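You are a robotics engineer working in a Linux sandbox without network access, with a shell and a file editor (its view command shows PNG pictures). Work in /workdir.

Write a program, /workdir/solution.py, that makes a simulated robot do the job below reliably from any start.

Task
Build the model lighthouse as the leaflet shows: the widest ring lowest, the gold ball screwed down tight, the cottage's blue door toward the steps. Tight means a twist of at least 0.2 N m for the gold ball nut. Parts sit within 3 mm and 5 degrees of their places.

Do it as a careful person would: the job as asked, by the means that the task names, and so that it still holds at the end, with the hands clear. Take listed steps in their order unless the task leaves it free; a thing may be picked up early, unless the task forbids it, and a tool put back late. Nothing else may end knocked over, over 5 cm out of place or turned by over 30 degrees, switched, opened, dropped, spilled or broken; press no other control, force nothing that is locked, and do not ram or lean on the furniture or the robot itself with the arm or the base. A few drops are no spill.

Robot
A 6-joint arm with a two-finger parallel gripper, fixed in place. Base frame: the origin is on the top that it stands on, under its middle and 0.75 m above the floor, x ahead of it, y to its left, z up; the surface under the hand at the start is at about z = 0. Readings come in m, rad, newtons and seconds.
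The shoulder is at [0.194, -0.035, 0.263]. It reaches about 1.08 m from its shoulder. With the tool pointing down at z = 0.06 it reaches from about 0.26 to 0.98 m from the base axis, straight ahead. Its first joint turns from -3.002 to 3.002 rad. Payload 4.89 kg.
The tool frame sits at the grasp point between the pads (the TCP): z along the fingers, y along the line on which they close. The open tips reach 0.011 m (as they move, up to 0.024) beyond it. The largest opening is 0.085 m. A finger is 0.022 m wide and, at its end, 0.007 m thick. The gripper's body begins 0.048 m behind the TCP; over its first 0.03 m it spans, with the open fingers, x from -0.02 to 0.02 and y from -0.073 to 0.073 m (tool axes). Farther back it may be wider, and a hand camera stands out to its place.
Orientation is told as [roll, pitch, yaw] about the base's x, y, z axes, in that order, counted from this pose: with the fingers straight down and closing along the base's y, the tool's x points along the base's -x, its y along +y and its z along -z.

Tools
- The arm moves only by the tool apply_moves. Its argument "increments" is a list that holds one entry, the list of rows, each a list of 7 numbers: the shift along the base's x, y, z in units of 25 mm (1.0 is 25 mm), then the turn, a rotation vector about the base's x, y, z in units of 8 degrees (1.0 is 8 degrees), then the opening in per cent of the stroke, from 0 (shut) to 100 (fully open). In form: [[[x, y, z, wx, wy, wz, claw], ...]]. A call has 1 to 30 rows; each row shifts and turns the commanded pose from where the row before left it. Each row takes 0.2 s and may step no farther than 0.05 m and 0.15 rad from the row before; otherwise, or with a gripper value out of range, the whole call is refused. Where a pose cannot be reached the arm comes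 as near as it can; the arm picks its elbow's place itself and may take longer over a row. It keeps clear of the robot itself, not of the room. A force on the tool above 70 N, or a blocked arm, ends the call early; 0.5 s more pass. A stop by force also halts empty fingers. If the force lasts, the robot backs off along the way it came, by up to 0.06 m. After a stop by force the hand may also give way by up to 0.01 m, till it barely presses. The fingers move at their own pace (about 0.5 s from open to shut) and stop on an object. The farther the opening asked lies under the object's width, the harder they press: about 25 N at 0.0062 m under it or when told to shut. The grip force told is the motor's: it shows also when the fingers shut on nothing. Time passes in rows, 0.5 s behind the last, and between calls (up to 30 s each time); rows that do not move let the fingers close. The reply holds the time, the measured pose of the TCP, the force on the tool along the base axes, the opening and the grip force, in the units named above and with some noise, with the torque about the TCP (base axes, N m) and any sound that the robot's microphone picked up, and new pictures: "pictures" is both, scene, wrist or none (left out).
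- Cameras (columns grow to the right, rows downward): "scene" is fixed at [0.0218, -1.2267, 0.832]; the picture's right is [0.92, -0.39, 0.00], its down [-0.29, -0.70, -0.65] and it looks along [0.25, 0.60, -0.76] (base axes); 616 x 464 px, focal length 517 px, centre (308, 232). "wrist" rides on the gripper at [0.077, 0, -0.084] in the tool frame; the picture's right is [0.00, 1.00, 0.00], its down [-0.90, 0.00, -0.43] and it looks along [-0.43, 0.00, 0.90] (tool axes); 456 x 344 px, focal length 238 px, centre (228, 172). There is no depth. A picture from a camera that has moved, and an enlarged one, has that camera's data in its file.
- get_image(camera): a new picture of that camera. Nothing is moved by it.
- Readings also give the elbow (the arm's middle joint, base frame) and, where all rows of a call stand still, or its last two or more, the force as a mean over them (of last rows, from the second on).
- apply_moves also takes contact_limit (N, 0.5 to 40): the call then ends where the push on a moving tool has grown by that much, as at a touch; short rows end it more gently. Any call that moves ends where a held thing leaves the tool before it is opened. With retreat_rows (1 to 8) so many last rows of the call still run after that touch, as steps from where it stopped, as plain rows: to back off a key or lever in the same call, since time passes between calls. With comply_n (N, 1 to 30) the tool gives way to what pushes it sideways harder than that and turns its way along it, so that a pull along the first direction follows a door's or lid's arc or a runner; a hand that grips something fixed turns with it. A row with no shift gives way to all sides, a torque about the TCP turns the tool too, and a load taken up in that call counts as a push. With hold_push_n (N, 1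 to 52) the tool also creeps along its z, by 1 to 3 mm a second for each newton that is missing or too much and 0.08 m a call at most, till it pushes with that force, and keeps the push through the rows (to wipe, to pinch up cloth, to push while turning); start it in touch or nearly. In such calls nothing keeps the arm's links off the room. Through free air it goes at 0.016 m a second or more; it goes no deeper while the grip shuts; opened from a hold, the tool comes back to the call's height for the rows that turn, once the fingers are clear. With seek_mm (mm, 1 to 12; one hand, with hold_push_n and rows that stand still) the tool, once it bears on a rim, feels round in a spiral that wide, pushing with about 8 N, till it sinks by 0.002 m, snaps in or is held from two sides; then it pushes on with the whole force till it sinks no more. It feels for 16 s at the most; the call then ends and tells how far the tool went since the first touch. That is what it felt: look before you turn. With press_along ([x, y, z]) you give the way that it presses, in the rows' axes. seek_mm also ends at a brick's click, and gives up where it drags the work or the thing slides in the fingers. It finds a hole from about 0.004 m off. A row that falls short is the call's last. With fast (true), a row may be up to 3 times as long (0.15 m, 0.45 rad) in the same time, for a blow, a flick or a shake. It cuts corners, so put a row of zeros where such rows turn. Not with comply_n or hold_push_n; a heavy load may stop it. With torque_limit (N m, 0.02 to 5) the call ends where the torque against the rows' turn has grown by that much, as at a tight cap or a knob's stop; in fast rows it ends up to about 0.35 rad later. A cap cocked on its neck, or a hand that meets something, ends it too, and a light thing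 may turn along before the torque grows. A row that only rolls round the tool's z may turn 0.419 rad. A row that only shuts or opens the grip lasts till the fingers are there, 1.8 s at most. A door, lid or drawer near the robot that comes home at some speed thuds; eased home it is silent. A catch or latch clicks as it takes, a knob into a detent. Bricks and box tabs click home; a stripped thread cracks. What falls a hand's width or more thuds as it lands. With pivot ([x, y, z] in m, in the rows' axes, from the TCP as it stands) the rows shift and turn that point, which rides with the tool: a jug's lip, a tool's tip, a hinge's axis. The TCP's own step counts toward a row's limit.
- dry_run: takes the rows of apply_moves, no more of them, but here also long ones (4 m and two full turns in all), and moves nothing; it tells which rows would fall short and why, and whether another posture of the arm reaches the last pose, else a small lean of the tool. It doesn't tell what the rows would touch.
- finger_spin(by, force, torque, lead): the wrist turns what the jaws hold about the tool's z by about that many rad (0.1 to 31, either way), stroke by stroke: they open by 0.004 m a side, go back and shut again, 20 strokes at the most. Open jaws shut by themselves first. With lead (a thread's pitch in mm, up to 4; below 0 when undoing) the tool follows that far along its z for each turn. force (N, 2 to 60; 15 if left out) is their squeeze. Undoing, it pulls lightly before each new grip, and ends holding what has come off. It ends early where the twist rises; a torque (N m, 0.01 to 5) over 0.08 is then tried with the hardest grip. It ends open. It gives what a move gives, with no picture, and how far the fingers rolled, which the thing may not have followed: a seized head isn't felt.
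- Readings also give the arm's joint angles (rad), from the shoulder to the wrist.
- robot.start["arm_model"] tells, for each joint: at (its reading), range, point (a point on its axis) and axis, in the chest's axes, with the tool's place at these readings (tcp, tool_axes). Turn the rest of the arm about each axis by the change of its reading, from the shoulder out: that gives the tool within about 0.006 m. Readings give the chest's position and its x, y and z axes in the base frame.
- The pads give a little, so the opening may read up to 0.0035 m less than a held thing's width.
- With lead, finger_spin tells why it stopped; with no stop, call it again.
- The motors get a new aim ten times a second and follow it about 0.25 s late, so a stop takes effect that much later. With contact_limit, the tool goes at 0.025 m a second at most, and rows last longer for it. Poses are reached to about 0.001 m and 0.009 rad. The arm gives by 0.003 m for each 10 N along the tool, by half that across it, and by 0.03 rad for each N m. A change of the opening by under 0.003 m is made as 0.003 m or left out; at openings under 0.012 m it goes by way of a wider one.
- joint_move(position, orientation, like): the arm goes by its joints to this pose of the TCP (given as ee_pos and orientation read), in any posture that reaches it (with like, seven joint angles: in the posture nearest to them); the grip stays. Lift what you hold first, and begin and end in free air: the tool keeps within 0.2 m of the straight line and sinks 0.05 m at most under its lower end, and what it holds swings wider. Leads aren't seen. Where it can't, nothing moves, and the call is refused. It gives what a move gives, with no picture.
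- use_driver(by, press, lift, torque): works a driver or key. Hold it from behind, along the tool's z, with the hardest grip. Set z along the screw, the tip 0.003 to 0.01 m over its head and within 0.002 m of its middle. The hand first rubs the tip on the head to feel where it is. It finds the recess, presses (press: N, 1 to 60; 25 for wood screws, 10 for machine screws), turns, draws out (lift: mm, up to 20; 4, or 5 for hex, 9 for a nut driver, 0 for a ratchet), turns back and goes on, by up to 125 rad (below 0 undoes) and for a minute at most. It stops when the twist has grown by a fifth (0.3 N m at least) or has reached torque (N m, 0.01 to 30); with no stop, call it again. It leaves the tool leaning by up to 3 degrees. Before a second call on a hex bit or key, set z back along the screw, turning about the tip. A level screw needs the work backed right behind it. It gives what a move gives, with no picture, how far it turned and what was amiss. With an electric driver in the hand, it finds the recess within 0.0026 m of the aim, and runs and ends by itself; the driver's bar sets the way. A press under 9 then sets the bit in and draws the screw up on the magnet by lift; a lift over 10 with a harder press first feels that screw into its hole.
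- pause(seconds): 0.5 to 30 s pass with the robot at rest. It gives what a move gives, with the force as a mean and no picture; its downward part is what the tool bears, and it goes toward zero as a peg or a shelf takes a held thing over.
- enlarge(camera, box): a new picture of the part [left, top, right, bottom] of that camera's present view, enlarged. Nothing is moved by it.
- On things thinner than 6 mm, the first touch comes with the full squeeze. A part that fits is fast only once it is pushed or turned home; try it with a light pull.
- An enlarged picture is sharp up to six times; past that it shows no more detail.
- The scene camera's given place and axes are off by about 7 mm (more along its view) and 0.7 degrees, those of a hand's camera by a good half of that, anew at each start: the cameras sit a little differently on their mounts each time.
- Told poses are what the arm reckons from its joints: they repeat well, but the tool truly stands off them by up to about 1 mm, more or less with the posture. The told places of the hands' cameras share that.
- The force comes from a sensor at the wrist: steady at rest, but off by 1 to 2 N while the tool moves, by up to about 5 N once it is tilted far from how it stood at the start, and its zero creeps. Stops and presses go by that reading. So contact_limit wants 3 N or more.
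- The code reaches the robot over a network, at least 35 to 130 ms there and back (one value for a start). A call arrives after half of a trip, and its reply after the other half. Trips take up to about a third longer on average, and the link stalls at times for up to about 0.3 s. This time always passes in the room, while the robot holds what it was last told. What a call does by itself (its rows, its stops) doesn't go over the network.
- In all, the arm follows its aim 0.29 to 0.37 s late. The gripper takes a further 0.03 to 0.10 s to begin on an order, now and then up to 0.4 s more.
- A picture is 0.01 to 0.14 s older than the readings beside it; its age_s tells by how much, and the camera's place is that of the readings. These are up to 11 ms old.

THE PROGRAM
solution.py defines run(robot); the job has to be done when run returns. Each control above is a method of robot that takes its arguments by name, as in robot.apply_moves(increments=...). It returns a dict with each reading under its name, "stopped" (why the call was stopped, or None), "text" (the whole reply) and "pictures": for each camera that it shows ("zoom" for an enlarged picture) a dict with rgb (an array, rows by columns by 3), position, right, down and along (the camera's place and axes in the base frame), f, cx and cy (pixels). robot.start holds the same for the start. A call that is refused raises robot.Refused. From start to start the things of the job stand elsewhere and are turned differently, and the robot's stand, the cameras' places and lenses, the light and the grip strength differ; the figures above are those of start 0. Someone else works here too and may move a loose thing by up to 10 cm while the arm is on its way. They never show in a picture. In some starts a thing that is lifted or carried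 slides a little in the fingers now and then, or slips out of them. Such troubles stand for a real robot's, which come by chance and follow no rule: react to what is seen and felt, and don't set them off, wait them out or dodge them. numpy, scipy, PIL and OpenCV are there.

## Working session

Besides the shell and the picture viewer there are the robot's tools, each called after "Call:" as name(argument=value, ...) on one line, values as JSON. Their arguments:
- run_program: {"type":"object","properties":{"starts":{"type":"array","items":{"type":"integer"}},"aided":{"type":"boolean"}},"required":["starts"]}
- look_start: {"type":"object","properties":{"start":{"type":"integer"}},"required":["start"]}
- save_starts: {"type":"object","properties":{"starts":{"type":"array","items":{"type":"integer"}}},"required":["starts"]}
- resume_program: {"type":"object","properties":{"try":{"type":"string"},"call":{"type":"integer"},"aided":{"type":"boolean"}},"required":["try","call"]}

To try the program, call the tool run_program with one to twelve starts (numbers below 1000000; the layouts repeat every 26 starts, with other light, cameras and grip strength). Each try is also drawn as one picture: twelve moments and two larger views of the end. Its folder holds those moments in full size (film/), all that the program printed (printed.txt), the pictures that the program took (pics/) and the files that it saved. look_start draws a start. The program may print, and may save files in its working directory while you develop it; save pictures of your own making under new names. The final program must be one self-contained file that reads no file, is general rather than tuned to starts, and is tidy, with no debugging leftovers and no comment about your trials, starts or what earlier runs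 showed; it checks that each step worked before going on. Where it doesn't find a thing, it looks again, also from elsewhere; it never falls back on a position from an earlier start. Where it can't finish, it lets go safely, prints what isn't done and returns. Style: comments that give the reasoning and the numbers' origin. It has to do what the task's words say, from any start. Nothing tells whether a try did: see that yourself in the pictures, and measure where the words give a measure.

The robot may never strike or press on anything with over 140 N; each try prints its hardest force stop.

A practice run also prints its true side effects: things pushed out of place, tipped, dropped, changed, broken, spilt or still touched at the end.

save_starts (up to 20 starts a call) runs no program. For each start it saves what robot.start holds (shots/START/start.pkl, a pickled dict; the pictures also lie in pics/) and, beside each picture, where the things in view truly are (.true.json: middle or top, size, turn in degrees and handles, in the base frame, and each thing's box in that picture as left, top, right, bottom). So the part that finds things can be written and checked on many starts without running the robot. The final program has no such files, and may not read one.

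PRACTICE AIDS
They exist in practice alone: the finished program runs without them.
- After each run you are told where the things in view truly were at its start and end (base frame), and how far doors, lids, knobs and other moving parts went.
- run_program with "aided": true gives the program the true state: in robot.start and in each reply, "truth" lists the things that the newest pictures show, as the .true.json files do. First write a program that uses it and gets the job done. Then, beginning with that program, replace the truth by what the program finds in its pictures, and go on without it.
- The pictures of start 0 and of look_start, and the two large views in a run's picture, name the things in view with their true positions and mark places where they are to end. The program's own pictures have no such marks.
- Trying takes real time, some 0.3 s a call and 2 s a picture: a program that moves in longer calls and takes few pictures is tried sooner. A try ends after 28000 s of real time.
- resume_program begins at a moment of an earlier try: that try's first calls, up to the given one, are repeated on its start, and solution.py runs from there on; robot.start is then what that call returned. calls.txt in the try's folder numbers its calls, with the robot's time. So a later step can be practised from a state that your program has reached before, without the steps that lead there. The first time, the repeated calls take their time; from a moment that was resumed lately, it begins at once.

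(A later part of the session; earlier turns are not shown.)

```bash
cd /workdir && cat src/c_models.py src/d_view.py
```

```text
# ----------------------------------------------------------------------------
# The hand and the kit. Sizes are in mm, measured from close pictures; a part's
# origin is the middle of its underside.
# ----------------------------------------------------------------------------

STROKE = 0.085
CAMERA_AT = np.array([0.077, 0.0, -0.084])
CAMERA_AXES = np.array([[0, 1, 0], unit([-0.90, 0, -0.43]), unit([-0.43, 0, 0.90])]).T
DOWNWARD = np.diag([-1.0, 1.0, -1.0])       # the tool's axes at orientation [0, 0, 0]
PAD_HALF_WIDTH, PAD_LENGTH = 11 * MM, 37.5 * MM


def fingertip(opening):
    """How far the tips reach beyond the TCP: they swing on 57 mm links, 11.5 mm out when open."""
    return np.sqrt(0.057 ** 2 - (opening / 2 - 5.2 * MM) ** 2) - 31.6 * MM


def pointing(azimuth, lean=0.0):
    """The tool's axes with its camera looking toward `azimuth`. Leaning lowers the camera."""
    return turn(azimuth * UP) @ turn(-lean * EY) @ DOWNWARD


class Hand:
    """The gripper and its camera at one opening, in the tool's frame."""

    def __init__(self, opening):
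        y, tip = opening / 2 / MM, fingertip(opening) / MM
        fingers, body = [], []
        for s in (-1, 1):
            pad = (s * y, s * (y + 6.5))
            fingers += [box((-11, 11), pad, (tip - 37.5, tip - 2.5)) + box((-8.5, 8.5), pad, (tip,)),
                        box((-7.5, 7.5), (s * y, s * (y + 13)), (tip - 40, tip - 6))]
            body += [box((-19.5, 19.5), (s * (y + 3), s * (y + 19)), (tip - 37,))
                     + box((-13.5, 13.5), (s * (y + 31),), (tip - 45, tip - 57))
                     + box((-19.5, 19.5), (s * 12, s * 68), (-72, -90))]
        body += [box((-20, 20), (-22, 22), (-48,)) + box((-30, 30), (-41, 41), (-82, -98)),
                 [r * level(a) + z * UP for a in np.arange(12) * np.pi / 6 for r, z in ((39, -92), (46, -200))],
                 box((-54, -31), (-17, 17), (-119, -81)),
                 [(x, s, z) for s in (-13, 13) for x, z in ((69, -90), (87, -81), (97, -104), (76, -114))],
                 [(x, s, z) for s in (-7, 7) for x, z in ((35, -112), (70, -98), (76, -112), (37, -126))]]
        blocks = [Block(corners) for corners in fingers + body]
        self.hulls = [block.hull() for block in blocks]
        # Points 5 mm apart cannot straddle the 8 mm rod. The body keeps 3 mm more room than the fingers.
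        skins = [block.skin(5 * MM) for block in blocks]
        points = np.vstack(skins)
        spare = np.repeat([0] * len(fingers) + [3 * MM] * len(body), [len(skin) for skin in skins])
        keep = np.unique(np.round(points / (5 * MM)), axis=0, return_index=True)[1]
        keep = keep[np.min([hull.distance(points[keep]) for hull in self.hulls], axis=0) > -MM]
        corners = np.vstack([block.corners for block in blocks])
        corner_spare = np.repeat([0] * len(fingers) + [3 * MM] * len(body), [len(b.corners) for b in blocks])
        self.fine = np.c_[np.vstack([points[keep], corners]), np.r_[spare[keep], corner_spare]]
        # For a quick first sifting: the corners, and the middle plane that the rod would cross.
        middle = keep[(np.abs(points[keep, 1]) < 2.5 * MM) & (points[keep, 2] > -0.125)]
        self.rough = np.c_[np.vstack([points[middle], corners]), np.r_[spare[middle], corner_spare]]


@functools.lru_cache(None)
def _hand(millimetres):
    return Hand(millimetres * MM)


def hand(opening):
    return _hand(int(round(min(opening, STROKE) / MM)))


HAND_CORNERS = np.array([(*p, 1) for p in hand(STROKE).rough[ConvexHull(hand(STROKE).rough[:, :3]).vertices, :3]])


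class Grip:
    """Where the tool stands in a part's frame, the part's width there, and how poor the hold is."""

    def __init__(self, tool, width, flaw):
        self.tool, self.width, self.flaw = tool, width, flaw


def side_grips(width, band, azimuths=(0,), leans=(0, 15, 25, 35, 42, 50, 65, 90, 115, 135)):
    """Grips across a part, whose sides can be held between the two heights of `band` (mm).

    The pads meet the part along an upright line; the more of it they cover (up to 14 mm), and
    the nearer it runs to their middle, the firmer the hold."""
    low, high = np.array(band) * MM
    line = np.linspace(low, high, 40)
    wanted = min(14 * MM, high - low)
    tip, grips = fingertip(width * MM), []
    for lean in np.unique(np.r_[leans, np.negative(leans)]) * DEG:
        rot = pointing(0, lean)
        for across, height in itertools.product((0, -5 * MM, 5 * MM), np.arange(low - 6 * MM, high + 4 * MM, 2 * MM)):
            tool = pose(rot, height * UP - rot @ [across, 0, tip - 9 * MM * np.sin(lean) ** 2])
            x, _, z = apply(inverse(tool), line[:, None] * UP).T
            covered = (high - low) * np.mean((np.abs(x) < PAD_HALF_WIDTH - MM) & (z < tip - 0.5 * MM))
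            if covered > 0.5 * wanted:
                flaw = 3 * max(1 - covered / wanted, 0) + 60 * abs(across) + 0.5 * abs(lean)
                grips += [Grip(pose(turn(a * DEG * UP)) @ tool, width * MM, flaw) for a in azimuths]
    return grips


def end_grips(height):
    """The grip by both ends, which only serves to move a lying part out of a corner."""
    rot = np.c_[EY, UP, EX]
    return [Grip(pose(rot, height * MM / 2 * UP - (fingertip(height * MM) - 6 * MM) * EX), height * MM, 3.0)]


class Kind:
    """One piece of the kit.

    seat: where it belongs in the rock's frame (mm). alike: turns that leave it as it was.
    rests: the directions (own frame) that can point down when it lies on the table, upright first."""

    def __init__(self, name, shape, colour, seat=(0, 0, 0), grips=(), alike=None, rests=(-UP,)):
        self.name, self.shape, self.colour = name, shape, colour
        self.seat = pose(None, np.array(seat) * MM)
        self.grips = sorted(grips, key=lambda grip: grip.flaw)
        self.alike = np.array(ALL_ROUND if alike is None else alike)
        self.round = len(self.alike) >= len(ALL_ROUND)
        self.rests = unit(rests)
        self.height = self.shape.outer[:, 2].max()

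    def resting(self, rot, spot, floor=0.0):
        """The pose, turned so, with its middle over the spot and its lowest point on the floor."""
        at = np.r_[spot[:2], 0] - rot @ self.shape.middle
        at[2] = floor - (self.shape.outer @ rot[2]).min()
        return pose(rot, at)

    def __str__(self):
        return self.name


ALL_ROUND = [pose(turn(a * UP)) for a in np.arange(24) * 15 * DEG]
HALF_ROUND = ALL_ROUND[::12]
BORE = 4.5
ROCK_TOP, ROD_TOP, RING_HEIGHT = 24, 223, 26
DECK = ROCK_TOP + 5 * RING_HEIGHT           # where the gallery stands
PLINTH_AT = (95, -0.6)


def ring_kind(k, name, colour):
    """The tower tapers by 2.3 mm in radius from ring to ring."""
    foot, top = 30.05 - 2.3 * k, 27.45 - 2.3 * k
    shape = Shape(Lathe([(BORE, 0), (foot - 0.7, 0), (foot, 0.8), (top, RING_HEIGHT), (BORE, RING_HEIGHT)]))
    return Kind(name, shape, colour, (0, 0, ROCK_TOP + k * RING_HEIGHT), side_grips(2 * foot - 1, (2, 25)),
                rests=[-UP, (1, 0, 0.1), UP])


def cottage_shape():
    walls = [box((-26, 26), (15, 19), (0, 30)), box((-26, 26), (-19, -15), (0, 30)),
             box((22, 26), (-19, 19), (0, 30)), box((-26, -22), (-19, 19), (0, 30))]
    edges = [side for x, y in ((26, 19), (22, 15)) for z in (0, 30)
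             for side in loop([(x, y, z), (-x, y, z), (-x, -y, z), (x, -y, z)])]
    edges += [((x, y, 0), (x, y, 30)) for x in (-26, 26) for y in (-19, 19)]
    return Shape(*[Block(wall, shown=lambda a, b: False) for wall in walls], Lines(edges))


def glass_shape():
    band = Lathe([(16, 29), (18.9, 29), (18.9, 32), (16, 32)], opaque=False)
    return Shape(Lathe([(16, 0), (18.9, 0), (18.9, 32), (16, 32)], opaque=False), band)


RINGS = [ring_kind(k, name + " ring", name.split()[1]) for k, name in enumerate(
    ["widest white", "wide red", "middle white", "narrow red", "narrowest white"])]
COTTAGE = Kind("cottage", cottage_shape(), "white", (*PLINTH_AT, ROCK_TOP),
               side_grips(38, (2, 29), (0, 180)) + side_grips(52, (2, 29), (90, 270)),
               ALL_ROUND[:1], [-UP, EY, -EY, EX, -EX, UP])
COTTAGE_ROOF = Kind("cottage roof",
                    Shape(Block(box((-29, 29), (-22, 22), (6, 11)) + box((-29, 29), (0,), (25,))),
                          Block(box((-4, 4), (-4, 4), (20, 33))), Block(box((-21, 21), (-14, 14), (0, 6.5)))),
                    "brick", (*PLINTH_AT, ROCK_TOP + 24),
                    side_grips(58, (7, 20), (90,)) + side_grips(44, (6, 11), leans=(0, 15, 25)),
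                    HALF_ROUND, [-UP, EX, (0, 0.77, 0.63)])
GALLERY = Kind("gallery",
               Shape(Lathe([(BORE, 0), (27.5, 0), (28.5, 1.2), (28.5, 4.1), (15.2, 4.1), (13.65, 8), (BORE, 8)]),
                     Lathe([(26.7, 13.8), (28.5, 13.8), (28.5, 15.2), (26.7, 15.2)])),
               "dark", (0, 0, DECK), side_grips(57, (2, 15)), rests=[-UP, EX, UP])
LENS = Kind("lens", Shape(Lathe([(BORE, 0), (9.4, 0), (10.2, 2), (10.2, 22), (9.4, 24), (BORE, 24)], step=1.2 * MM)),
            "yellow", (0, 0, DECK + 8), side_grips(20.4, (2, 23)) + end_grips(24),
            ALL_ROUND + [pose(turn(np.pi * EY), 24 * MM * UP) @ s for s in ALL_ROUND], [-UP, EX])
GLASS = Kind("lantern glass", glass_shape(), "glass", (0, 0, DECK + 4), side_grips(37.8, (2, 31)), rests=[-UP, EX, UP])
ROUND_ROOF = Kind("round roof", Shape(Lathe([(BORE, 0), (23.3, 0), (24, 0.8), (24, 7.8), (9.35, 21), (BORE, 21)])),
                  "red", (0, 0, DECK + 36), side_grips(48, (2, 7.5)), rests=[-UP, (0.67, 0, 0.74), UP])
NUT = Kind("gold ball nut",
           Shape(Lathe([(0, 12), (4, 12), (4, 0), (9, 0), (9, 2.7), (11.2, 3.5), (13, 7.9), (13, 14.5),
                        (11.3, 18.2), (7.7, 21.1), (0, 23)], crease=45 * DEG, step=1.2 * MM)),
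           "gold", (0, 0, DECK + 57), side_grips(26, (7, 15.5)) + end_grips(23),
           rests=[(np.sin(a), 0, -np.cos(a)) for a in np.array([0, 60, 87, 116, 148]) * DEG])

# The leaflet's steps 2 to 13; step 1 is the rock, which stands ready.
PARTS = [COTTAGE, COTTAGE_ROOF, *RINGS, GALLERY, LENS, GLASS, ROUND_ROOF, NUT]

# The rock's origin is under its rod, with x toward the plinth and the steps on the -y side.
ROCK_BODY = Block([(x, y, ROCK_TOP) for x, y in [
    (-52, 7.5), (-13, 46.3), (20, 49), (88, 42.8), (138.8, 12.5), (143.8, -11.3), (117.8, -53.8), (60.6, -78),
    (32.5, -80.6), (-32, -58.4), (-51, -14.4)]] + [(x, y, 0) for x, y in [
        (-66, 4), (-64, -17), (-41, -62), (34, -89), (100, -66), (131, -56), (154.5, -7), (147, 19), (92, 50),
        (24, 56.6), (-15, 53.5), (-27, 49)]], step=5 * MM)
PLINTH = Block([(PLINTH_AT[0] + x, PLINTH_AT[1] + y, z) for x, y, z in
                box((-20.85, 20.85), (-13.75, 13.75), (31.5,)) + box((-21.9, 21.9), (-14.8, 14.8), (ROCK_TOP,))],
               step=1.5 * MM, shown=lambda a, b: abs(a[2] - b[2]) < 0.1)
STEPS = Block(box((82.7, 106.7), (-80.4, -60), (23.7,)) + box((82.7, 106.7), (-93, -60), (0, 8)),
              shown=lambda a, b: False)
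TOP_STEP = Lines(loop([(82.7, -70, 23.7), (82.7, -80.4, 23.7), (106.7, -80.4, 23.7), (106.7, -61, 23.7)])[:3])


def rod_from(height):
    """The rod above that height: M8, with a chamfered end 6 mm across."""
    return Lathe([(0, height), (4, height), (4, ROD_TOP - 2.7), (3.03, ROD_TOP), (0, ROD_TOP)],
                 crease=60 * DEG, step=1.5 * MM if height > DECK else 4 * MM, floor=False)


ROCK = Kind("rock", Shape(ROCK_BODY, PLINTH, STEPS, TOP_STEP, rod_from(ROCK_TOP), grain=6 * MM), "grey",
            alike=ALL_ROUND[:1])
ROCK_MARKS = Shape(PLINTH, TOP_STEP, rod_from(ROCK_TOP), grain=6 * MM)     # its crisp features
ROD_END = Shape(rod_from(ROD_TOP - 25))
ROCK_HULLS = [ROCK_BODY.hull(), PLINTH.hull(), STEPS.hull(), Shape(rod_from(ROCK_TOP)).hull]

BOARD_TOP = 8 * MM
BOARD = Kind("board", Shape(Block(box((-130, 130), (-90, 90), (0, 8)), 6 * MM, lambda a, b: min(a[2], b[2]) > 7),
                            grain=20 * MM), "board", alike=HALF_ROUND)
# The leaflet's origin is the middle of its lower edge; it leans away along x.
LEAFLET_BODY = Block([(x, y, z) for y in (-210, 210) for x, z in ((0, 0), (0, 3), (191, 266), (195, 266), (195, 0))],
                     8 * MM, lambda a, b: all(p[0] < 192 and p[2] > 1 for p in (a, b)))
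LEAFLET = Kind("leaflet", Shape(LEAFLET_BODY, grain=40 * MM), "print", alike=ALL_ROUND[:1])


# ----------------------------------------------------------------------------
# Pictures, and fitting a shape's edges to them
# ----------------------------------------------------------------------------

class Mount:
    """How a camera truly sits: a shift and a turn (its own axes) from where it is told to be."""

    def __init__(self):
        self.error = np.zeros(6)

    def pose(self):
        return pose(turn(self.error[3:]), self.error[:3])


class View:
    """A picture with its camera. `screens` are the hulls of things that may block the view."""

    def __init__(self, picture, mount, screens=()):
        self.picture, self.mount, self.screens = picture, mount, list(screens)
        self.rgb = np.asarray(picture["rgb"], np.float32)
        self.f = picture["f"]
        self.centre = np.array([picture["cx"], picture["cy"]]) - 0.5    # pixel k spans k to k + 1
        self.size = np.array(self.rgb.shape[1::-1])
        left, _, right = np.linalg.svd(np.c_[picture["right"], picture["down"], picture["along"]])
        self.told = pose(left @ right, picture["position"])
        self._blurred = {}

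    @property
    def eye(self):
        return self.told @ self.mount.pose()

    def project(self, points):
        local = apply(inverse(self.eye), points)
        return self.centre + self.f * local[..., :2] / np.maximum(local[..., 2:], 1e-3)

    def frames(self, pixels, margin=0):
        return ((pixels >= margin) & (pixels <= self.size - 1 - margin)).all(-1)

    def ray(self, pixels):
        flat = (np.asarray(pixels, float) - self.centre) / self.f
        return np.concatenate([flat, np.ones_like(flat[..., :1])], -1) @ self.eye[:3, :3].T

    def on_level(self, pixels, height):
        """Where the rays through these pixels meet a level plane."""
        ray, eye = self.ray(pixels), self.eye[:3, 3]
        return eye + ray * ((height - eye[2]) / np.minimum(ray[..., 2:], -1e-3))

    def scale(self, point):
        """Pixels to the metre at that point."""
        return self.f / max(apply(inverse(self.eye), point)[2], 0.02)

    def blurred(self, sigma):
        sigma = round(2 * sigma) / 2
        if sigma not in self._blurred:
            self._blurred[sigma] = cv2.GaussianBlur(self.rgb, (0, 0), sigma)
        return self._blurred[sigma]

    def colours(self, pixels, sigma=1.0):
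        flat = np.asarray(pixels, np.float32).reshape(-1, pixels.shape[-2], 2)
        out = cv2.remap(self.blurred(sigma), flat, None, cv2.INTER_LINEAR, borderMode=cv2.BORDER_REPLICATE)
        return out.reshape(pixels.shape[:-1] + (3,))

    def blocked(self, points):
        out = np.zeros(len(points), bool)
        for hull in self.screens:
            out |= hull.cuts(points, self.eye[:3, 3])
        return out


class Trace:
    """A shape's edge points in one view, each with the picture's edges that lie near it."""

    CHOICES = 3

    def __init__(self, view, shape, where, reach):
        self.view = view
        local, tangent = shape.edges(apply(inverse(where), view.eye[:3, 3]))
        self.expected = len(local)
        points = apply(where, local)
        pixels = view.project(points)
        along = view.project(points + 0.1 * MM * tangent @ where[:3, :3].T) - pixels
        self.scale = view.f / np.maximum(apply(inverse(view.eye), points)[:, 2], 0.02)
        # An edge seen end-on has no direction in the picture.
        keep = view.frames(pixels, 3) & (np.linalg.norm(along, axis=1) > 0.02 * MM * self.scale)
        keep[keep] = ~view.blocked(points[keep])
        self.local, self.pixels, self.scale = local[keep], pixels[keep], self.scale[keep]
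        along = unit(along[keep])
        self.normal = np.c_[-along[:, 1], along[:, 0]]
        self.offset = self.strength = np.zeros((0, self.CHOICES))
        if len(self.local):
            self._search(along, reach * np.median(self.scale) + 2.5)

    def _search(self, along, reach_px):
        stride = max(1.0, reach_px / 24)
        count = int(reach_px / stride) + 2
        steps = np.arange(-count, count + 1) * stride
        line = self.pixels[:, None] + steps[:, None] * self.normal[:, None]
        rows = [self.view.colours(line + k * stride * along[:, None], stride) for k in (-1.5, 0, 1.5)]
        mean = sum(rows) / 3
        across = np.linalg.norm(mean[:, 2:] - mean[:, :-2], axis=2) / 2
        # A true edge changes across its line, not along it: this drops edges that merely cross.
        lengthwise = np.linalg.norm(rows[2] - rows[0], axis=2)[:, 1:-1] / 3
        before, here, after = across[:, :-2], across[:, 1:-1], across[:, 2:]
        peak = (here >= before) & (here > after) & self.view.frames(line[:, 2:-2], 1)
        strength = np.where(peak, np.maximum(here - 2 * lengthwise[:, 1:-1], 0), 0)
        offset = steps[2:-2] + stride * 0.5 * (before - after) / np.minimum(before - 2 * here + after, -1e-6)
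        best = np.argsort(-strength, axis=1)[:, :self.CHOICES]
        self.offset = np.take_along_axis(offset, best, 1)
        # Grain and wood figure stay under about 2 grey levels a pixel; from 8 on an edge is plain.
        self.strength = np.clip((np.take_along_axis(strength, best, 1) - 1.5) / 6, 0, 1)

    def misfit(self, where, slack):
        """Each point's distance (m) from its likeliest edge, and how far that match is trusted."""
        moved = ((self.view.project(apply(where, self.local)) - self.pixels) * self.normal).sum(1)
        off = (moved[:, None] - self.offset) / self.scale[:, None]
        trust = self.strength * np.exp(-0.5 * off ** 2 / (slack ** 2 + (0.6 / self.scale[:, None]) ** 2))
        best = trust.argmax(1)[:, None]
        return np.take_along_axis(off, best, 1)[:, 0], np.take_along_axis(trust, best, 1)[:, 0]

    def slopes(self, where):
        """How the misfits change with the thing's pose and with the camera's mount."""
        points, eye = apply(where, self.local), self.view.eye
        seen = apply(inverse(eye), points)
        push = np.c_[self.normal, -(self.normal * seen[:, :2]).sum(1) / seen[:, 2]]
        world = push @ eye[:3, :3].T
        return np.c_[world, np.cross(points - where[:3, 3], world)], -np.c_[push, np.cross(seen, push)]


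class Fit:
    """A pose with its evidence: `score` is the share of the edge points that lie on an edge,
    `seen` the share of them that the pictures hold at all."""

    def __init__(self, where, score, seen, shifts):
        self.pose, self.score, self.seen, self.shifts = where, score, seen, shifts

    @property
    def latest(self):
        """The pose as the arm reckons it in the posture of the last view."""
        return shifted(self.pose, self.shifts[-1])


FREE = np.array([0.02, 0.02, 0.02, 0.5, 0.5, 0.5])      # how far a pose may stray from its guess
FLAT = np.array([0.02, 0.02, 5e-4, 1e-4, 1e-4, 0.5])    # ... when the thing is known to lie level


def fit(shape, guess, views, reach, spread=FREE, finest=0.15 * MM, mount=None):
    """Pull the shape's edges onto the pictures' edges, from up to `reach` away.

    The arm's told pose is off by some tenths of a millimetre, differently for each view, so
    every view after the first may shift by that much. With `mount`, the camera's seat is
    solved for too (the task gives about 4 mm and 0.4 degrees for it)."""
    where, shifts = guess.copy(), np.zeros((len(views), 3))
    sigma = np.r_[spread, [4 * MM] * 3, [0.4 * DEG] * 3,
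                  np.repeat([0.3 * MM if len(views) > 1 else 1e-6], 3 * len(views))]
    slack, last = reach / 2, 0
    while last < 2:
        last += slack <= finest
        traces = [Trace(view, shape, shifted(where, shift), 2.5 * slack) for view, shift in zip(views, shifts)]
        for _ in range(3):
            state = np.r_[step_between(guess, where), mount.error if mount else np.zeros(6), shifts.ravel()]
            normal, pull = np.diag(sigma ** -2.0), state / sigma ** 2
            if shape.round:     # its turn about its own axis cannot be seen, so it is held
                normal[3:6, 3:6] += 1e10 * np.outer(where[:3, 2], where[:3, 2])
            for k, trace in enumerate(traces):
                if len(trace.local) < 8:
                    continue
                off, trust = trace.misfit(shifted(where, shifts[k]), slack)
                by_pose, by_mount = trace.slopes(shifted(where, shifts[k]))
                rows = np.zeros((len(off), len(sigma)))
                rows[:, :6], rows[:, 12 + 3 * k:15 + 3 * k] = by_pose, by_pose[:, :3]
                if mount:
                    rows[:, 6:12] = by_mount
                # Neighbouring points err together: a view counts as 60 measurements at the most.
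                weight = trust * min(1, 60 / len(off)) / ((slack / 2) ** 2 + (0.3 / trace.scale) ** 2)
                normal += rows.T @ (rows * weight[:, None])
                pull += rows.T @ (off * weight)
            step = -np.linalg.solve(normal, pull)
            where, shifts = nudged(where, step[:6]), shifts + step[12:].reshape(-1, 3)
            if mount:
                mount.error = mount.error + step[6:12]
        slack = max(slack * 0.6, finest)
    trust = np.concatenate([t.misfit(shifted(where, s), 1.5 * finest)[1] for t, s in zip(traces, shifts)])
    return Fit(where, float(trust.sum() / max(len(trust), 12)),
               len(trust) / max(sum(t.expected for t in traces), 1), shifts)
```

```bash
cd /workdir && cat src/e_arm.py src/f_world.py src/g_plan.py
```

```text
# ----------------------------------------------------------------------------
# The arm. Link lengths and ranges are those of robot.start["arm_model"].
# ----------------------------------------------------------------------------

SHOULDER = np.array([0.06, 0.0, 0.2628])    # on the first joint's axis
UPPER_ARM, FOREARM, SIDEWAYS, WRIST, TOOL = 0.425, 0.392, 0.134, 0.1, 0.242
WRIST_GIRTH = 0.07                          # round the wrist's middle, its housings included
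# A little inside the joints' ranges, and clear of the stretched elbow and the folded wrist.
# Below -1.9 rad of the first joint the elbow meets the post on the robot's stand.
JOINT_LOW = np.array([-1.85, -1.6, 0.25, -1.1, 0.45, -2.97])
JOINT_HIGH = np.array([2.9, 1.9, 2.75, 4.7, 2.7, 2.97])
STAND = Block(box((-160, 160), (-150, 150), (0, 60))).hull()


def joints_for(tools):
    """The six joint angles, elbow up, for one pose or many; NaN where it is out of reach."""
    x, z = tools[..., :3, 0], tools[..., :3, 2]
    centre = tools[..., :3, 3] - TOOL * z - SHOULDER
    with np.errstate(invalid="ignore"):
        pan = (np.arctan2(centre[..., 1], centre[..., 0])
               - np.arcsin(SIDEWAYS / np.hypot(centre[..., 0], centre[..., 1])))
        out = np.stack([np.cos(pan), np.sin(pan), 0 * pan], -1)
        side = np.cross(UP, out)
        link = unit(np.cross(z, side))
        reach, rise = ((centre - WRIST * link) * out).sum(-1), (centre - WRIST * link)[..., 2]
        elbow = np.arccos((reach ** 2 + rise ** 2 - UPPER_ARM ** 2 - FOREARM ** 2) / (2 * UPPER_ARM * FOREARM))
    lift = np.arctan2(reach, rise) - np.arctan2(FOREARM * np.sin(elbow), UPPER_ARM + FOREARM * np.cos(elbow))
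    bend = lift + elbow + wrap(np.pi / 2 - np.arctan2((link * out).sum(-1), link[..., 2]))
    twist = np.arccos(np.clip((z * side).sum(-1), -1, 1))
    roll = np.arctan2((np.cross(-link, x) * z).sum(-1), -(link * x).sum(-1))
    return np.stack([pan, lift, elbow, bend, twist, roll], -1)


def within_range(joints):
    return ((joints >= JOINT_LOW) & (joints <= JOINT_HIGH)).all(-1)


def skeleton(joints):
    """The tool's pose, and balls (x, y, z, radius) that fill the arm's links."""
    pan, lift, elbow, bend, twist, roll = joints
    out, side = level(pan), level(pan + np.pi / 2)
    upper, fore, link = (np.sin(a) * out + np.cos(a) * UP
                         for a in (lift, lift + elbow, lift + elbow - bend + np.pi / 2))
    z = np.cos(twist) * side + np.sin(twist) * np.cross(side, link)
    x = -np.cos(roll) * link - np.sin(roll) * np.cross(z, link)
    knee = SHOULDER + UPPER_ARM * upper
    end = knee + FOREARM * fore
    centre = end + SIDEWAYS * side + WRIST * link
    links = [(SHOULDER + 0.5 * UPPER_ARM * upper + 0.138 * side, knee + 0.138 * side, 0.065),
             (knee, end, 0.05), (end - 0.02 * side, end + SIDEWAYS * side, 0.048),
             (centre - (WRIST + 0.025) * link, centre, 0.048), (centre - 0.025 * z, centre + 0.05 * z, 0.048)]
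    balls = [np.c_[np.linspace(a, b, n), np.full(n, radius)] for a, b, radius in links
             for n in [int(np.linalg.norm(b - a) / 0.03) + 2]]
    return pose(np.c_[x, np.cross(z, x), z], centre + TOOL * z), np.vstack(balls)


def effort(a, b):
    """How many rows the step between two poses needs: a row may go 0.05 m and 0.15 rad."""
    far, turned = gap(a, b)
    return max(far / 0.045, turned / 0.135)


def joint_path(start, goal):
    """Poses a row apart along which the joints turn evenly, with a gentle start and end."""
    first, last = joints_for(start), joints_for(goal)
    shares = np.linspace(0, 1, 21)
    poses = [skeleton(first + s * (last - first))[0] for s in shares]
    done = np.r_[0, np.cumsum([effort(a, b) for a, b in zip(poses, poses[1:])])] + 1e-9 * shares
    speeds = np.r_[0.5, np.ones(max(int(np.ceil(done[-1])) - 1, 0)), 0.5]
    marks = np.interp(np.cumsum(speeds) / speeds.sum() * done[-1], done, shares)
    return [skeleton(first + s * (last - first))[0] for s in marks]


class Arm:
    """The robot's controls, in terms of tool poses.

    `tool` is the measured pose and `aim` the commanded one, from which rows are counted."""

    def __init__(self, robot):
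        self.robot = robot
        self.read(robot.start)
        self.asked_opening = self.opening

    def read(self, reply, aim=None):
        rot = Rotation.from_euler("xyz", reply["orientation"]).as_matrix() @ DOWNWARD
        self.tool, self.opening, self.reply = pose(rot, reply["ee_pos"]), reply["opening"], reply
        # The arm halts up to 1 mm from its aim, anew each time, and ignores smaller corrections. So the
        # aim is only drawn toward the reading by a part, which takes out what a stop has left of an offset.
        if aim is None or reply["stopped"] or effort(aim, self.tool) > 0.15:
            self.aim = self.tool
        else:
            self.aim = nudged(aim, 0.2 * step_between(aim, self.tool))
        return reply["stopped"]

    def follow(self, poses, rest=1, **options):
        """Go through these poses and stand still for `rest` rows. Returns why it stopped, if it did."""
        poses = poses + poses[-1:] * rest
        claw = float(np.clip(100 * self.asked_opening / STROKE, 0, 100))
        for first in range(0, len(poses), 30):
            some = poses[first:first + 30]
            rows = [(step_between(a, b) / np.repeat([0.025, 8 * DEG], 3)).tolist() + [claw]
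                    for a, b in zip([self.aim] + some, some)]
            stopped = self.read(self.robot.apply_moves(increments=[rows], **options), some[-1])
            if stopped or effort(self.tool, some[-1]) > 0.5:
                return stopped or "the pose is out of reach"
        return None

    def line(self, goal, speed=0.1, **options):
        """A straight move at that speed (m/s); a row lasts 0.2 s."""
        step = step_between(self.aim, goal)
        count = int(max(np.linalg.norm(step[:3]) / (0.2 * speed), effort(self.aim, goal))) + 1
        return self.follow([nudged(self.aim, step * k / count) for k in range(1, count + 1)], **options)

    def open_to(self, opening):
        self.asked_opening = min(opening, STROKE)
        return self.follow([self.aim], rest=0)

    def feel_down(self, width):
        """Press down lightly and feel round in a spiral (mm) until the held part sinks in."""
        self.follow([self.aim] * 5, hold_push_n=6, seek_mm=width, press_along=[0, 0, -1])
        self.aim = self.tool
        return self.reply["stopped"]


# ----------------------------------------------------------------------------
# What stands where, and which poses and ways are clear
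# ----------------------------------------------------------------------------

class Mishap(Exception):
    """A step went wrong; it may be tried again after a new look."""


class World:
    AMPLE = 0.03        # clearances are only told up to this
    OVERHANG = 0.095    # how far the hand may stand out over the border: its half width and 2 cm

    def __init__(self):
        self.rock = None
        self.loose = {}             # kind -> pose on the table
        self.built = []             # kinds that sit on the rock
        self.boards = []
        self.leaflet = None
        self.border = None          # the sides of the area that the kit takes up
        self.failed = []            # tool poses that the arm could not get to
        self.held = None            # (kind, its pose in the tool's frame)

    def seat(self, kind):
        return self.rock @ kind.seat

    def floors(self, spot):
        """The heights at which a thing can lie near the spot."""
        on_rock = self.rock is not None and ROCK_HULLS[0].at(self.rock).distance(np.r_[spot[:2], 0.02]) < 0.01
        return (0.0, BOARD_TOP, ROCK_TOP * MM)[:2 + bool(on_rock)]

    def draw_border(self):
        """The convex area round the kit and the robot. What stands outside it is not known."""
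        points = [SHOULDER] + [where[:3, 3] for where in self.loose.values()]
        points += [apply(self.rock, ROCK.shape.middle) + 0.13 * level(a) for a in np.arange(12) * 30 * DEG]
        points += [corner for where in self.boards for corner in apply(where, BOARD.shape.outer)]
        points += list(apply(self.leaflet, [-0.21 * EY, 0.21 * EY]))
        self.border = ConvexHull(np.array(points)[:, :2]).equations

    def beyond_border(self, points):
        if self.border is None:
            return np.zeros(points.shape[:-1])
        return (points[..., :2] @ self.border[:, :2].T + self.border[:, 2]).max(-1)

    def overhang(self, tools):
        """How far hand or wrist stand out over the border, at one pose or many."""
        corners = self.beyond_border(HAND_CORNERS @ np.swapaxes(tools[..., :3, :], -1, -2)).max(-1)
        return np.maximum(corners, self.beyond_border(tools[..., :3, 3] - TOOL * tools[..., :3, 2]) + WRIST_GIRTH)

    def allows(self, tools):
        """Which of the poses are in reach, over the known area, and unlike those that have failed."""
        joints = joints_for(tools)
        out = within_range(joints) & (self.overhang(tools) < self.OVERHANG)
        for failed in self.failed:
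            out &= np.abs(joints - joints_for(failed)).max(-1) > 0.2
        return out

    def hulls(self, without=()):
        out = [STAND] + [BOARD.shape.hull.at(where) for where in self.boards if BOARD not in without]
        out += [kind.shape.hull.at(where) for kind, where in self.loose.items() if kind not in without]
        out += [kind.shape.hull.at(self.seat(kind)) for kind in self.built if kind not in without]
        if self.rock is not None and ROCK not in without:
            out += [hull.at(self.rock) for hull in ROCK_HULLS]
        if self.leaflet is not None and LEAFLET not in without:
            out.append(LEAFLET_BODY.hull().at(self.leaflet))
        return out

    def room_at(self, balls, hulls):
        """The free room round each ball (x, y, z, radius)."""
        points, radius = balls[:, :3], balls[:, 3]
        room = np.minimum(points[:, 2], self.AMPLE + radius)
        for hull in hulls:
            near = ((points - hull.middle) ** 2).sum(1) < (hull.radius + self.AMPLE + radius) ** 2
            if near.any():
                room[near] = np.minimum(room[near], hull.distance(points[near]))
        return room - radius

    def rough_room(self, tools, opening, hulls):
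        """An upper bound of the hand's clearance at many poses at once."""
        rough = hand(opening).rough
        points = rough[:, :3] @ tools[:, :3, :3].transpose(0, 2, 1) + tools[:, None, :3, 3]
        balls = np.c_[points.reshape(-1, 3), np.tile(rough[:, 3], len(tools))]
        return self.room_at(balls, hulls).reshape(len(tools), -1).min(1)

    def room(self, tool, opening, hulls, laden=False):
        """The clearance of hand and arm (the arm with 10 mm to spare), and of the load if asked."""
        joints = joints_for(tool)
        if np.isnan(joints).any():
            return -1.0
        fine = hand(opening).fine
        balls = [np.c_[apply(tool, fine[:, :3]), fine[:, 3]], skeleton(joints)[1] + [0, 0, 0, 10 * MM]]
        if laden and self.held:
            kind, inside = self.held
            balls.append(np.c_[apply(tool @ inside, kind.shape.skin), np.zeros(len(kind.shape.skin))])
        return float(self.room_at(np.vstack(balls), hulls).min())

    @staticmethod
    def raised(tool, height):
        """The pose lifted to that height, and drawn in toward the base if the arm needs it."""
        inward = unit((SHOULDER - tool[:3, 3]) * [1, 1, 0])
        for pull in np.arange(0, 0.3, 0.03):
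            out = shifted(tool, max(height - tool[2, 3], 0) * UP + pull * inward)
            if within_range(joints_for(out)):
                return out
        return tool

    def route(self, start, goal, opening):
        """Poses from start to goal that keep 15 mm clear, or less where the two ends do."""
        hulls = self.hulls()
        ends = [(end[:3, 3], self.room(end, opening, hulls, True) - 1.5 * MM) for end in (start, goal)]
        overhang = max(self.OVERHANG, self.overhang(start)) + 0.05      # the way bulges beyond its ends

        def clear(tool):
            needed = min(15 * MM, *(room + 0.1 * np.linalg.norm(tool[:3, 3] - at) for at, room in ends))
            return self.overhang(tool) < overhang and self.room(tool, opening, hulls, True) >= needed

        legs = {}

        def leg(a, b):
            key = a.tobytes() + b.tobytes()
            if key not in legs:
                path = joint_path(a, b) if effort(a, b) > 1e-3 else []
                halves = [skeleton((joints_for(p) + joints_for(q)) / 2)[0] for p, q in zip([a] + path, path)]
                legs[key] = path if all(map(clear, path + halves)) else None
            return legs[key]

        def ways():
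            yield []
            for height in (max(start[2, 3], goal[2, 3]), 0.16, 0.3, 0.38):
                up, over = self.raised(start, height), self.raised(goal, height)
                yield from ([up], [over], [up, over])
            # Failing these, by way of any poses near the two ends.
            scatter = np.random.default_rng(0).normal(size=(2, 60, 6)) * [0.2, 0.25, 0.35, 0.3, 0.3, 0.4]
            near = []
            for end, steps in zip((start, goal), scatter):
                tools = [skeleton(joints)[0] for joints in joints_for(end) + steps]
                near.append([tool for tool in tools if tool[2, 3] > end[2, 3] and self.allows(tool)
                             and clear(tool) and leg(end, tool)][:8])
            yield from itertools.product(*near)

        for way in ways():
            stops = [start, *way, goal]
            if all(leg(a, b) is not None for a, b in zip(stops, stops[1:])):
                # A still row at each stop keeps the lagging arm from cutting the corner.
                paths = [leg(a, b) for a, b in zip(stops, stops[1:])]
                return [tool for path in paths for tool in path + path[-1:]]
        return None


# ----------------------------------------------------------------------------
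# Choosing a grip that suits both the place where a part lies and where it goes
# ----------------------------------------------------------------------------

LIFT = 0.045        # over the tallest part (33 mm) and a board
BACK_OFF = 0.05


def discomfort(joints):
    """Prefers a bent elbow, and a wrist that is neither folded nor near the end of its roll."""
    elbow, twist, roll = joints[..., 2], joints[..., 4], np.abs(joints[..., 5])
    return (3 * np.maximum(0.6 - elbow, 0) + 0.3 * np.abs(twist - np.pi / 2)
            + 0.15 * roll + 1.5 * np.maximum(roll - 2.4, 0))


class Stance:
    """A tool pose at which the fingers shut or open, and the opening that there is room for."""

    def __init__(self, cost, tool=None, opening=None):
        self.cost, self.tool, self.opening = cost, tool, opening


def best_stance(world, tools, width, rise, hulls, limit=np.inf, leaving=False):
    """The best of these tool poses, each with the upright way of height `rise` above it."""
    best = Stance(limit)
    tools = tools[tools[:, 2, 2] < 0.1]
    above = tools.copy()
    above[:, 2, 3] += rise
    joints, joints_above = joints_for(tools), joints_for(above)
    usable = world.allows(tools) & world.allows(above) & (np.abs(joints - joints_above).max(1) < 1.5)
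    tools, costs = tools[usable], np.maximum(discomfort(joints), discomfort(joints_above))[usable]
    if not len(tools) or costs.min() >= limit:
        return best

    def tightness(room):
        """Poses are good to about 1 mm, so less room is refused; up to 4 mm, more is better."""
        return np.where(room < 0.9 * MM, np.inf, 0.12 * np.maximum(4 - room / MM, 0) ** 2)

    least = costs + tightness(world.rough_room(tools, width, hulls))
    for k in np.argsort(least):
        if least[k] >= best.cost:
            break
        way = [shifted(tools[k], h * UP) for h in np.r_[0, np.arange(15 * MM, rise, 0.04), rise]]
        if leaving:
            way.append(shifted(tools[k], -BACK_OFF * tools[k][:3, 2]))
        shut = world.room(tools[k], width, hulls)
        for play, price in ((6 * MM, 0), (2.5 * MM, 0.8)):
            room = shut
            for tool in way:
                if costs[k] + price + tightness(room) < best.cost:
                    room = min(room, world.room(tool, width + 2 * play, hulls))
            if costs[k] + price + tightness(room) < best.cost:
                best = Stance(costs[k] + price + float(tightness(room)), tools[k], width + 2 * play)
    return best


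def plan_move(world, kind, goals, rise, grips):
    """The best (grip, stance for taking) by which the part can go to one of the goals, or None."""
    hulls = world.hulls(without=[kind])
    sources = world.loose[kind] @ kind.alike
    best, lowest = None, 9.0        # dearer than this, a move is too doubtful to try
    for grip in grips:
        if grip.flaw >= lowest:
            break
        # The fingers close nearly level, so that neither has to get under the part.
        takes, puts = (tools[np.abs(tools[:, 2, 1]) < slope] for tools, slope in
                       ((sources @ grip.tool, 0.55), (goals @ grip.tool, 0.1)))
        put = best_stance(world, puts, grip.width, rise, hulls, lowest - grip.flaw, leaving=True)
        if put.tool is not None:
            take = best_stance(world, takes, grip.width, LIFT, hulls, lowest - grip.flaw - put.cost)
            if take.tool is not None:
                best, lowest = (grip, take), grip.flaw + take.cost + put.cost
    return best


def free_spots(world, near):
    """Bare places on the table, in easy reach and 9 cm or more from everything, nearest first."""
    spots = np.array([SHOULDER * [1, 1, 0] + r * level(a) for r in np.arange(0.42, 0.78, 0.04)
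                      for a in np.arange(-np.pi, np.pi, 0.06)])
    room = 0.06 - world.beyond_border(spots)
    for hull in world.hulls():
        room = np.minimum(room, hull.distance(spots + 4 * MM * UP))
    cost = np.linalg.norm(spots - near, axis=1) + 4 * np.maximum(0.14 - room, 0)
    return [spots[k] for k in np.argsort(cost) if room[k] > 0.09]


def resting_poses(kind, rest, spot):
    """All the ways in which the part can lie on that side at the spot."""
    spins = ALL_ROUND[:1] if kind.round and abs(rest[2]) > 0.99 else ALL_ROUND[::2]
    return np.array([kind.resting(spin[:3, :3] @ swing(rest, -UP), spot) @ alike
                     for spin in spins for alike in kind.alike])
```

```bash
cd /workdir && cat src/h_search.py src/i_eyes.py
```

```text
# ----------------------------------------------------------------------------
# Finding a part's pose from its rough place
# ----------------------------------------------------------------------------

class EdgeMap:
    """How plain an edge is, by place and direction, at a grain of `cell` metres near the point."""

    DIRECTIONS = 8

    def __init__(self, view, point, cell):
        self.view = view
        shrink = min(1.0, 1 / (cell * view.scale(point)))
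        size = np.maximum(np.round(view.size * shrink).astype(int), 8)
        self.shrink = size / view.size
        small = cv2.GaussianBlur(cv2.resize(view.rgb, tuple(size), interpolation=cv2.INTER_AREA), (0, 0), 0.6)
        gx, gy = cv2.Sobel(small, -1, 1, 0, scale=1 / 8), cv2.Sobel(small, -1, 0, 1, scale=1 / 8)
        xx, xy, yy = (gx * gx).sum(2), (gx * gy).sum(2), (gy * gy).sum(2)
        planes = []
        for a in np.arange(self.DIRECTIONS) * np.pi / self.DIRECTIONS:
            c, s = np.cos(a), np.sin(a)
            across = np.sqrt(np.abs(c * c * xx + 2 * c * s * xy + s * s * yy))
            along = np.sqrt(np.abs(s * s * xx - 2 * c * s * xy + c * c * yy))
            strength = np.clip((across - 1.7 * along - 1.5) / 8, 0, 1).astype(np.float32)
            planes.append(np.pad(cv2.GaussianBlur(strength, (0, 0), 0.8), 1))
        self.planes = np.array(planes)

    def scores(self, shape, where, offsets):
        """The sum of the edge strength under the shape's edges for each offset, and their count."""
        view = self.view
        local, tangent = shape.edges(apply(inverse(where), view.eye[:3, 3]), most=90)
        points = apply(where, local)
        seen = view.frames(view.project(points)) & ~view.blocked(points)
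        points, tangent = points[seen], tangent[seen] @ where[:3, :3].T
        pixels, middle = view.project(points), apply(where, shape.middle)
        along = view.project(points + MM * tangent) - pixels
        plane = np.round(np.arctan2(along[:, 0], -along[:, 1]) / np.pi * self.DIRECTIONS).astype(int)
        moved = pixels[:, None] + (view.project(middle + offsets) - view.project(middle))
        cells = np.clip((moved + 0.5) * self.shrink + 1, 0, np.array(self.planes.shape[:0:-1]) - 1).astype(int)
        return self.planes[plane[:, None] % self.DIRECTIONS, cells[..., 1], cells[..., 0]].sum(0), len(points)


def slide(shape, where, maps, span, step, lifts):
    """The best (score, pose) among level shifts of up to `span`, at each of these heights."""
    steps = np.arange(-round(span / step), round(span / step) + 1) * step
    offsets = np.array(box(steps, steps, lifts))
    sums, counts = zip(*[edges.scores(shape, where, offsets) for edges in maps])
    scores = sum(sums) / max(sum(counts), 30)
    return scores.max(), shifted(where, offsets[scores.argmax()])


TIPS = [turn(tilt * level(a)) for tilt, count in ((12 * DEG, 6), (24 * DEG, 10))
        for a in np.arange(count) * 2 * np.pi / count]


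def rough_poses(kind, spot, views, span, rests, floors):
    """Likely (score, pose, lies level) of the part near the spot, the best first.

    It lies on one of its sides, on one of the floors; over a board's edge it tips by up to 30 degrees."""
    maps = [EdgeMap(view, spot, 1.5 * MM) for view in views]
    level_ones = []
    for rest in rests:
        spins = 1 if kind.round and abs(rest[2]) > 0.99 else 24 if kind.round else 36
        for a in np.arange(spins) * 2 * np.pi / spins:
            where = kind.resting(turn(a * UP) @ swing(rest, -UP), spot)
            level_ones.append(slide(kind.shape, where, maps, span, 1.5 * MM, floors))
    level_ones.sort(key=lambda found: -found[0])
    out = [(*found, True) for found in level_ones]
    # Tipped, a part matches its level picture poorly, so the upright pose is always tried.
    upright = [found for found in level_ones if found[1][2, 2] > 0.99]
    for _, where in distinct(kind, level_ones[:1] + upright, 2):
        for tip in TIPS:
            tipped = kind.resting(tip @ where[:3, :3], apply(where, kind.shape.middle))
            out.append((*slide(kind.shape, tipped, maps, 9 * MM, 1.5 * MM, (0, 3 * MM)), False))
    return sorted(out, key=lambda found: -found[0])


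def look_alike(kind, a, b):
    """Whether two poses of a part are near enough for a fit to go from one to the other."""
    middle = kind.shape.middle
    axes = (2,) if kind.round else (0, 2)
    # Turned end for end, the cottage, its roof and the lens have the same edges.
    same = [(a[:3, k] @ b[:3, k]) for k in axes]
    same = [abs(c) if k == 0 or kind in (LENS, COTTAGE) else c for c, k in zip(same, axes)]
    return np.linalg.norm(apply(a, middle) - apply(b, middle)) < 3 * MM and min(same) > np.cos(9 * DEG)


def distinct(kind, candidates, count):
    out = []
    for candidate in candidates:
        if len(out) < count and not any(look_alike(kind, candidate[1], other[1]) for other in out):
            out.append(candidate)
    return out


def levelled(kind, where, floors):
    """The nearest pose in which the part lies flat on one of its sides, or None if it is tipped."""
    down = -where[2, :3]
    if kind.round:
        rests = kind.rests @ turn(heading(down) * UP).T
    else:
        rests = np.vstack([kind.rests @ alike[:3, :3].T for alike in kind.alike])
    rest = rests[np.argmax(rests @ down)]
    if angle(rest, down) > (20 if kind is NUT else 6) * DEG:
        return None
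    rot = swing(where[:3, :3] @ rest, -UP) @ where[:3, :3]
    middle = apply(where, kind.shape.middle)
    return min((kind.resting(rot, middle, floor) for floor in floors),
               key=lambda flat: abs(apply(flat, kind.shape.middle)[2] - middle[2]))


def polish(kind, where, views, reach, floors, finest=0.15 * MM):
    """Fit freely; then take the level pose instead if it explains the pictures about as well."""
    found = fit(kind.shape, where, views, reach, finest=finest)
    flat = levelled(kind, found.pose, floors)
    if flat is not None:
        flat = fit(kind.shape, flat, views, max(1.5 * MM, 3 * finest), FLAT, finest)
        flat.score += 0.04
        found = max(found, flat, key=lambda one: one.score)
    lowest = apply(found.pose, kind.shape.outer)[:, 2].min()
    if not -3 * MM < lowest < max(floors) + 4 * MM:
        found.score *= 0.6
    return found


def find_pose(kind, spot, views, span, floors, rests=None, tries=5, finest=0.15 * MM):
    candidates = rough_poses(kind, spot, views, span, kind.rests if rests is None else rests, floors)
    upright = [candidate for candidate in candidates if candidate[1][2, 2] > 0.99]
    chosen = distinct(kind, upright[:1] + candidates, tries)
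    return max((polish(kind, where, views, 3 * MM, floors, finest) for _, where, _ in chosen),
               key=lambda one: one.score)


def squared_up(kind, where):
    """A round part's pose with its y axis level, so that one of its grips closes level."""
    if not kind.round:
        return where
    z = where[:3, 2]
    y = unit(np.cross(UP, z if abs(z[2]) < 0.9995 else where[:3, 3] - SHOULDER))
    y = unit(y - (y @ z) * z)
    return pose(np.c_[np.cross(y, z), y, z], where[:3, 3])


# ----------------------------------------------------------------------------
# Getting about, and taking pictures with the hand's camera
# ----------------------------------------------------------------------------

def from_above(directions):
    return 2.5 * np.arccos(directions[:, 2])


def from_the_side(earlier, elevation=42 * DEG, azimuth=None):
    """Prefers slanting views, from that azimuth if given, and 50 degrees or more from the earlier ones."""
    def cost(directions):
        out = 4 * np.abs(np.arcsin(directions[:, 2]) - elevation)
        if azimuth is not None:
            out += 3 * np.abs(wrap(np.arctan2(directions[:, 1], directions[:, 0]) - azimuth))
        for other in earlier:
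            out += 6 * np.maximum(50 * DEG - np.arccos(np.clip(directions @ other, -1, 1)), 0)
        return out
    return cost


def along(direction):
    return lambda directions: -3 * directions @ direction


class Eyes:
    # Where in the picture a thing may be put: clear of the fingers, which fill its lower corners.
    BEARINGS = unit([(0, -0.42, 1), (-0.6, -0.35, 1), (0.6, -0.35, 1), (0, -0.15, 1), (-0.3, -0.4, 1), (0.3, -0.4, 1)])

    def __init__(self, arm, world):
        self.arm, self.world, self.mount = arm, world, Mount()
        lens = arm.robot.start["pictures"]["wrist"]
        self.f, self.half = lens["f"], np.array([lens["cx"], lens["cy"]])

    def travel(self, goal):
        path = self.world.route(self.arm.aim, goal, self.arm.opening)
        stopped = "there is no clear way" if path is None else self.arm.follow(path)
        if stopped:
            if "left the tool" not in stopped:
                self.world.failed.append(goal)
            raise Mishap(f"the arm did not arrive ({stopped})")

    def screens(self, tool, subjects):
        """All that may hide the subjects. Things are shrunk a little, as the subject may touch them."""
        out = [hull.at(tool).grown(0.7 * MM) for hull in hand(self.arm.opening).hulls[:-2]]
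        out += [hull.grown(-MM) for hull in self.world.hulls(without=[BOARD, LEAFLET, *subjects])]
        if self.world.held and self.world.held[0] not in subjects:
            kind, inside = self.world.held
            out.append(kind.shape.hull.at(tool @ inside).grown(2 * MM))
        return out

    def whole(self, subjects=()):
        picture = self.arm.robot.get_image(camera="wrist")["pictures"]["wrist"]
        return View(picture, self.mount, self.screens(self.arm.tool, subjects))

    def zoom(self, point, size, subjects):
        """An enlarged picture that takes in `size` metres round the point."""
        eye = self.arm.tool @ pose(CAMERA_AXES, CAMERA_AT) @ self.mount.pose()
        local = apply(inverse(eye), point)
        depth = max(local[2], 0.03)
        share = np.clip(0.5 * size * self.f * np.linalg.norm(local) / depth ** 2 / self.half[1], 1 / 6, 1)
        half = share * self.half
        middle = np.clip(self.half + self.f * local[:2] / depth, half, 2 * self.half - half)
        reply = self.arm.robot.enlarge(camera="wrist", box=[float(v) for v in np.r_[middle - half, middle + half]])
        return View(reply["pictures"]["zoom"], self.mount, self.screens(self.arm.tool, subjects))

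    def stand_for(self, point, distance, size, subjects, prefer, rots=None):
        """Bring the camera to that distance from the point, with a clear view of it."""
        now = self.arm.aim
        if rots is None:
            azimuths = heading(np.cross(now[:3, 1], UP)) + np.arange(12) * 30 * DEG
            rots = [pointing(a, lean * DEG) for a in azimuths for lean in (-20, 0, 20, 35, 50)]
        tools = np.array([pose(rot, point - rot @ (CAMERA_AT + far * CAMERA_AXES @ bearing))
                          for rot in rots for bearing in self.BEARINGS for far in (distance, 1.3 * distance)])
        eyes = tools[:, :3, 3] + tools[:, :3, :3] @ CAMERA_AT
        joints = joints_for(tools)
        cost = (prefer(unit(eyes - point)) + 0.5 * discomfort(joints) + np.tile([0, 0.7], len(tools) // 2)
                + 0.3 * np.abs(joints - joints_for(now)).max(1))
        cost[~self.world.allows(tools)] = np.inf
        hulls = self.world.hulls()
        around = point + 0.3 * size * np.array([0 * UP, EX, -EX, EY, -EY])
        chosen = []
        for k in np.argsort(cost):
            if not cost[k] < min(chosen, default=[np.inf])[0]:
                break
            if self.world.room(tools[k], self.arm.opening, hulls, True) > 15 * MM:
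                hidden = np.any([hull.cuts(around, eyes[k]) for hull in self.screens(tools[k], subjects)], axis=0)
                chosen.append((cost[k] + 4 * hidden.mean(), k))
        if not chosen:
            raise Mishap("there is no place to look from")
        self.travel(tools[min(chosen)[1]])

    def look(self, point, size, subjects, prefer, distance=0.18, rots=None):
        self.stand_for(point, distance, size, subjects, prefer, rots)
        return self.zoom(point, size, subjects)


def direction_of(view, point):
    return unit(view.eye[:3, 3] - point)
```

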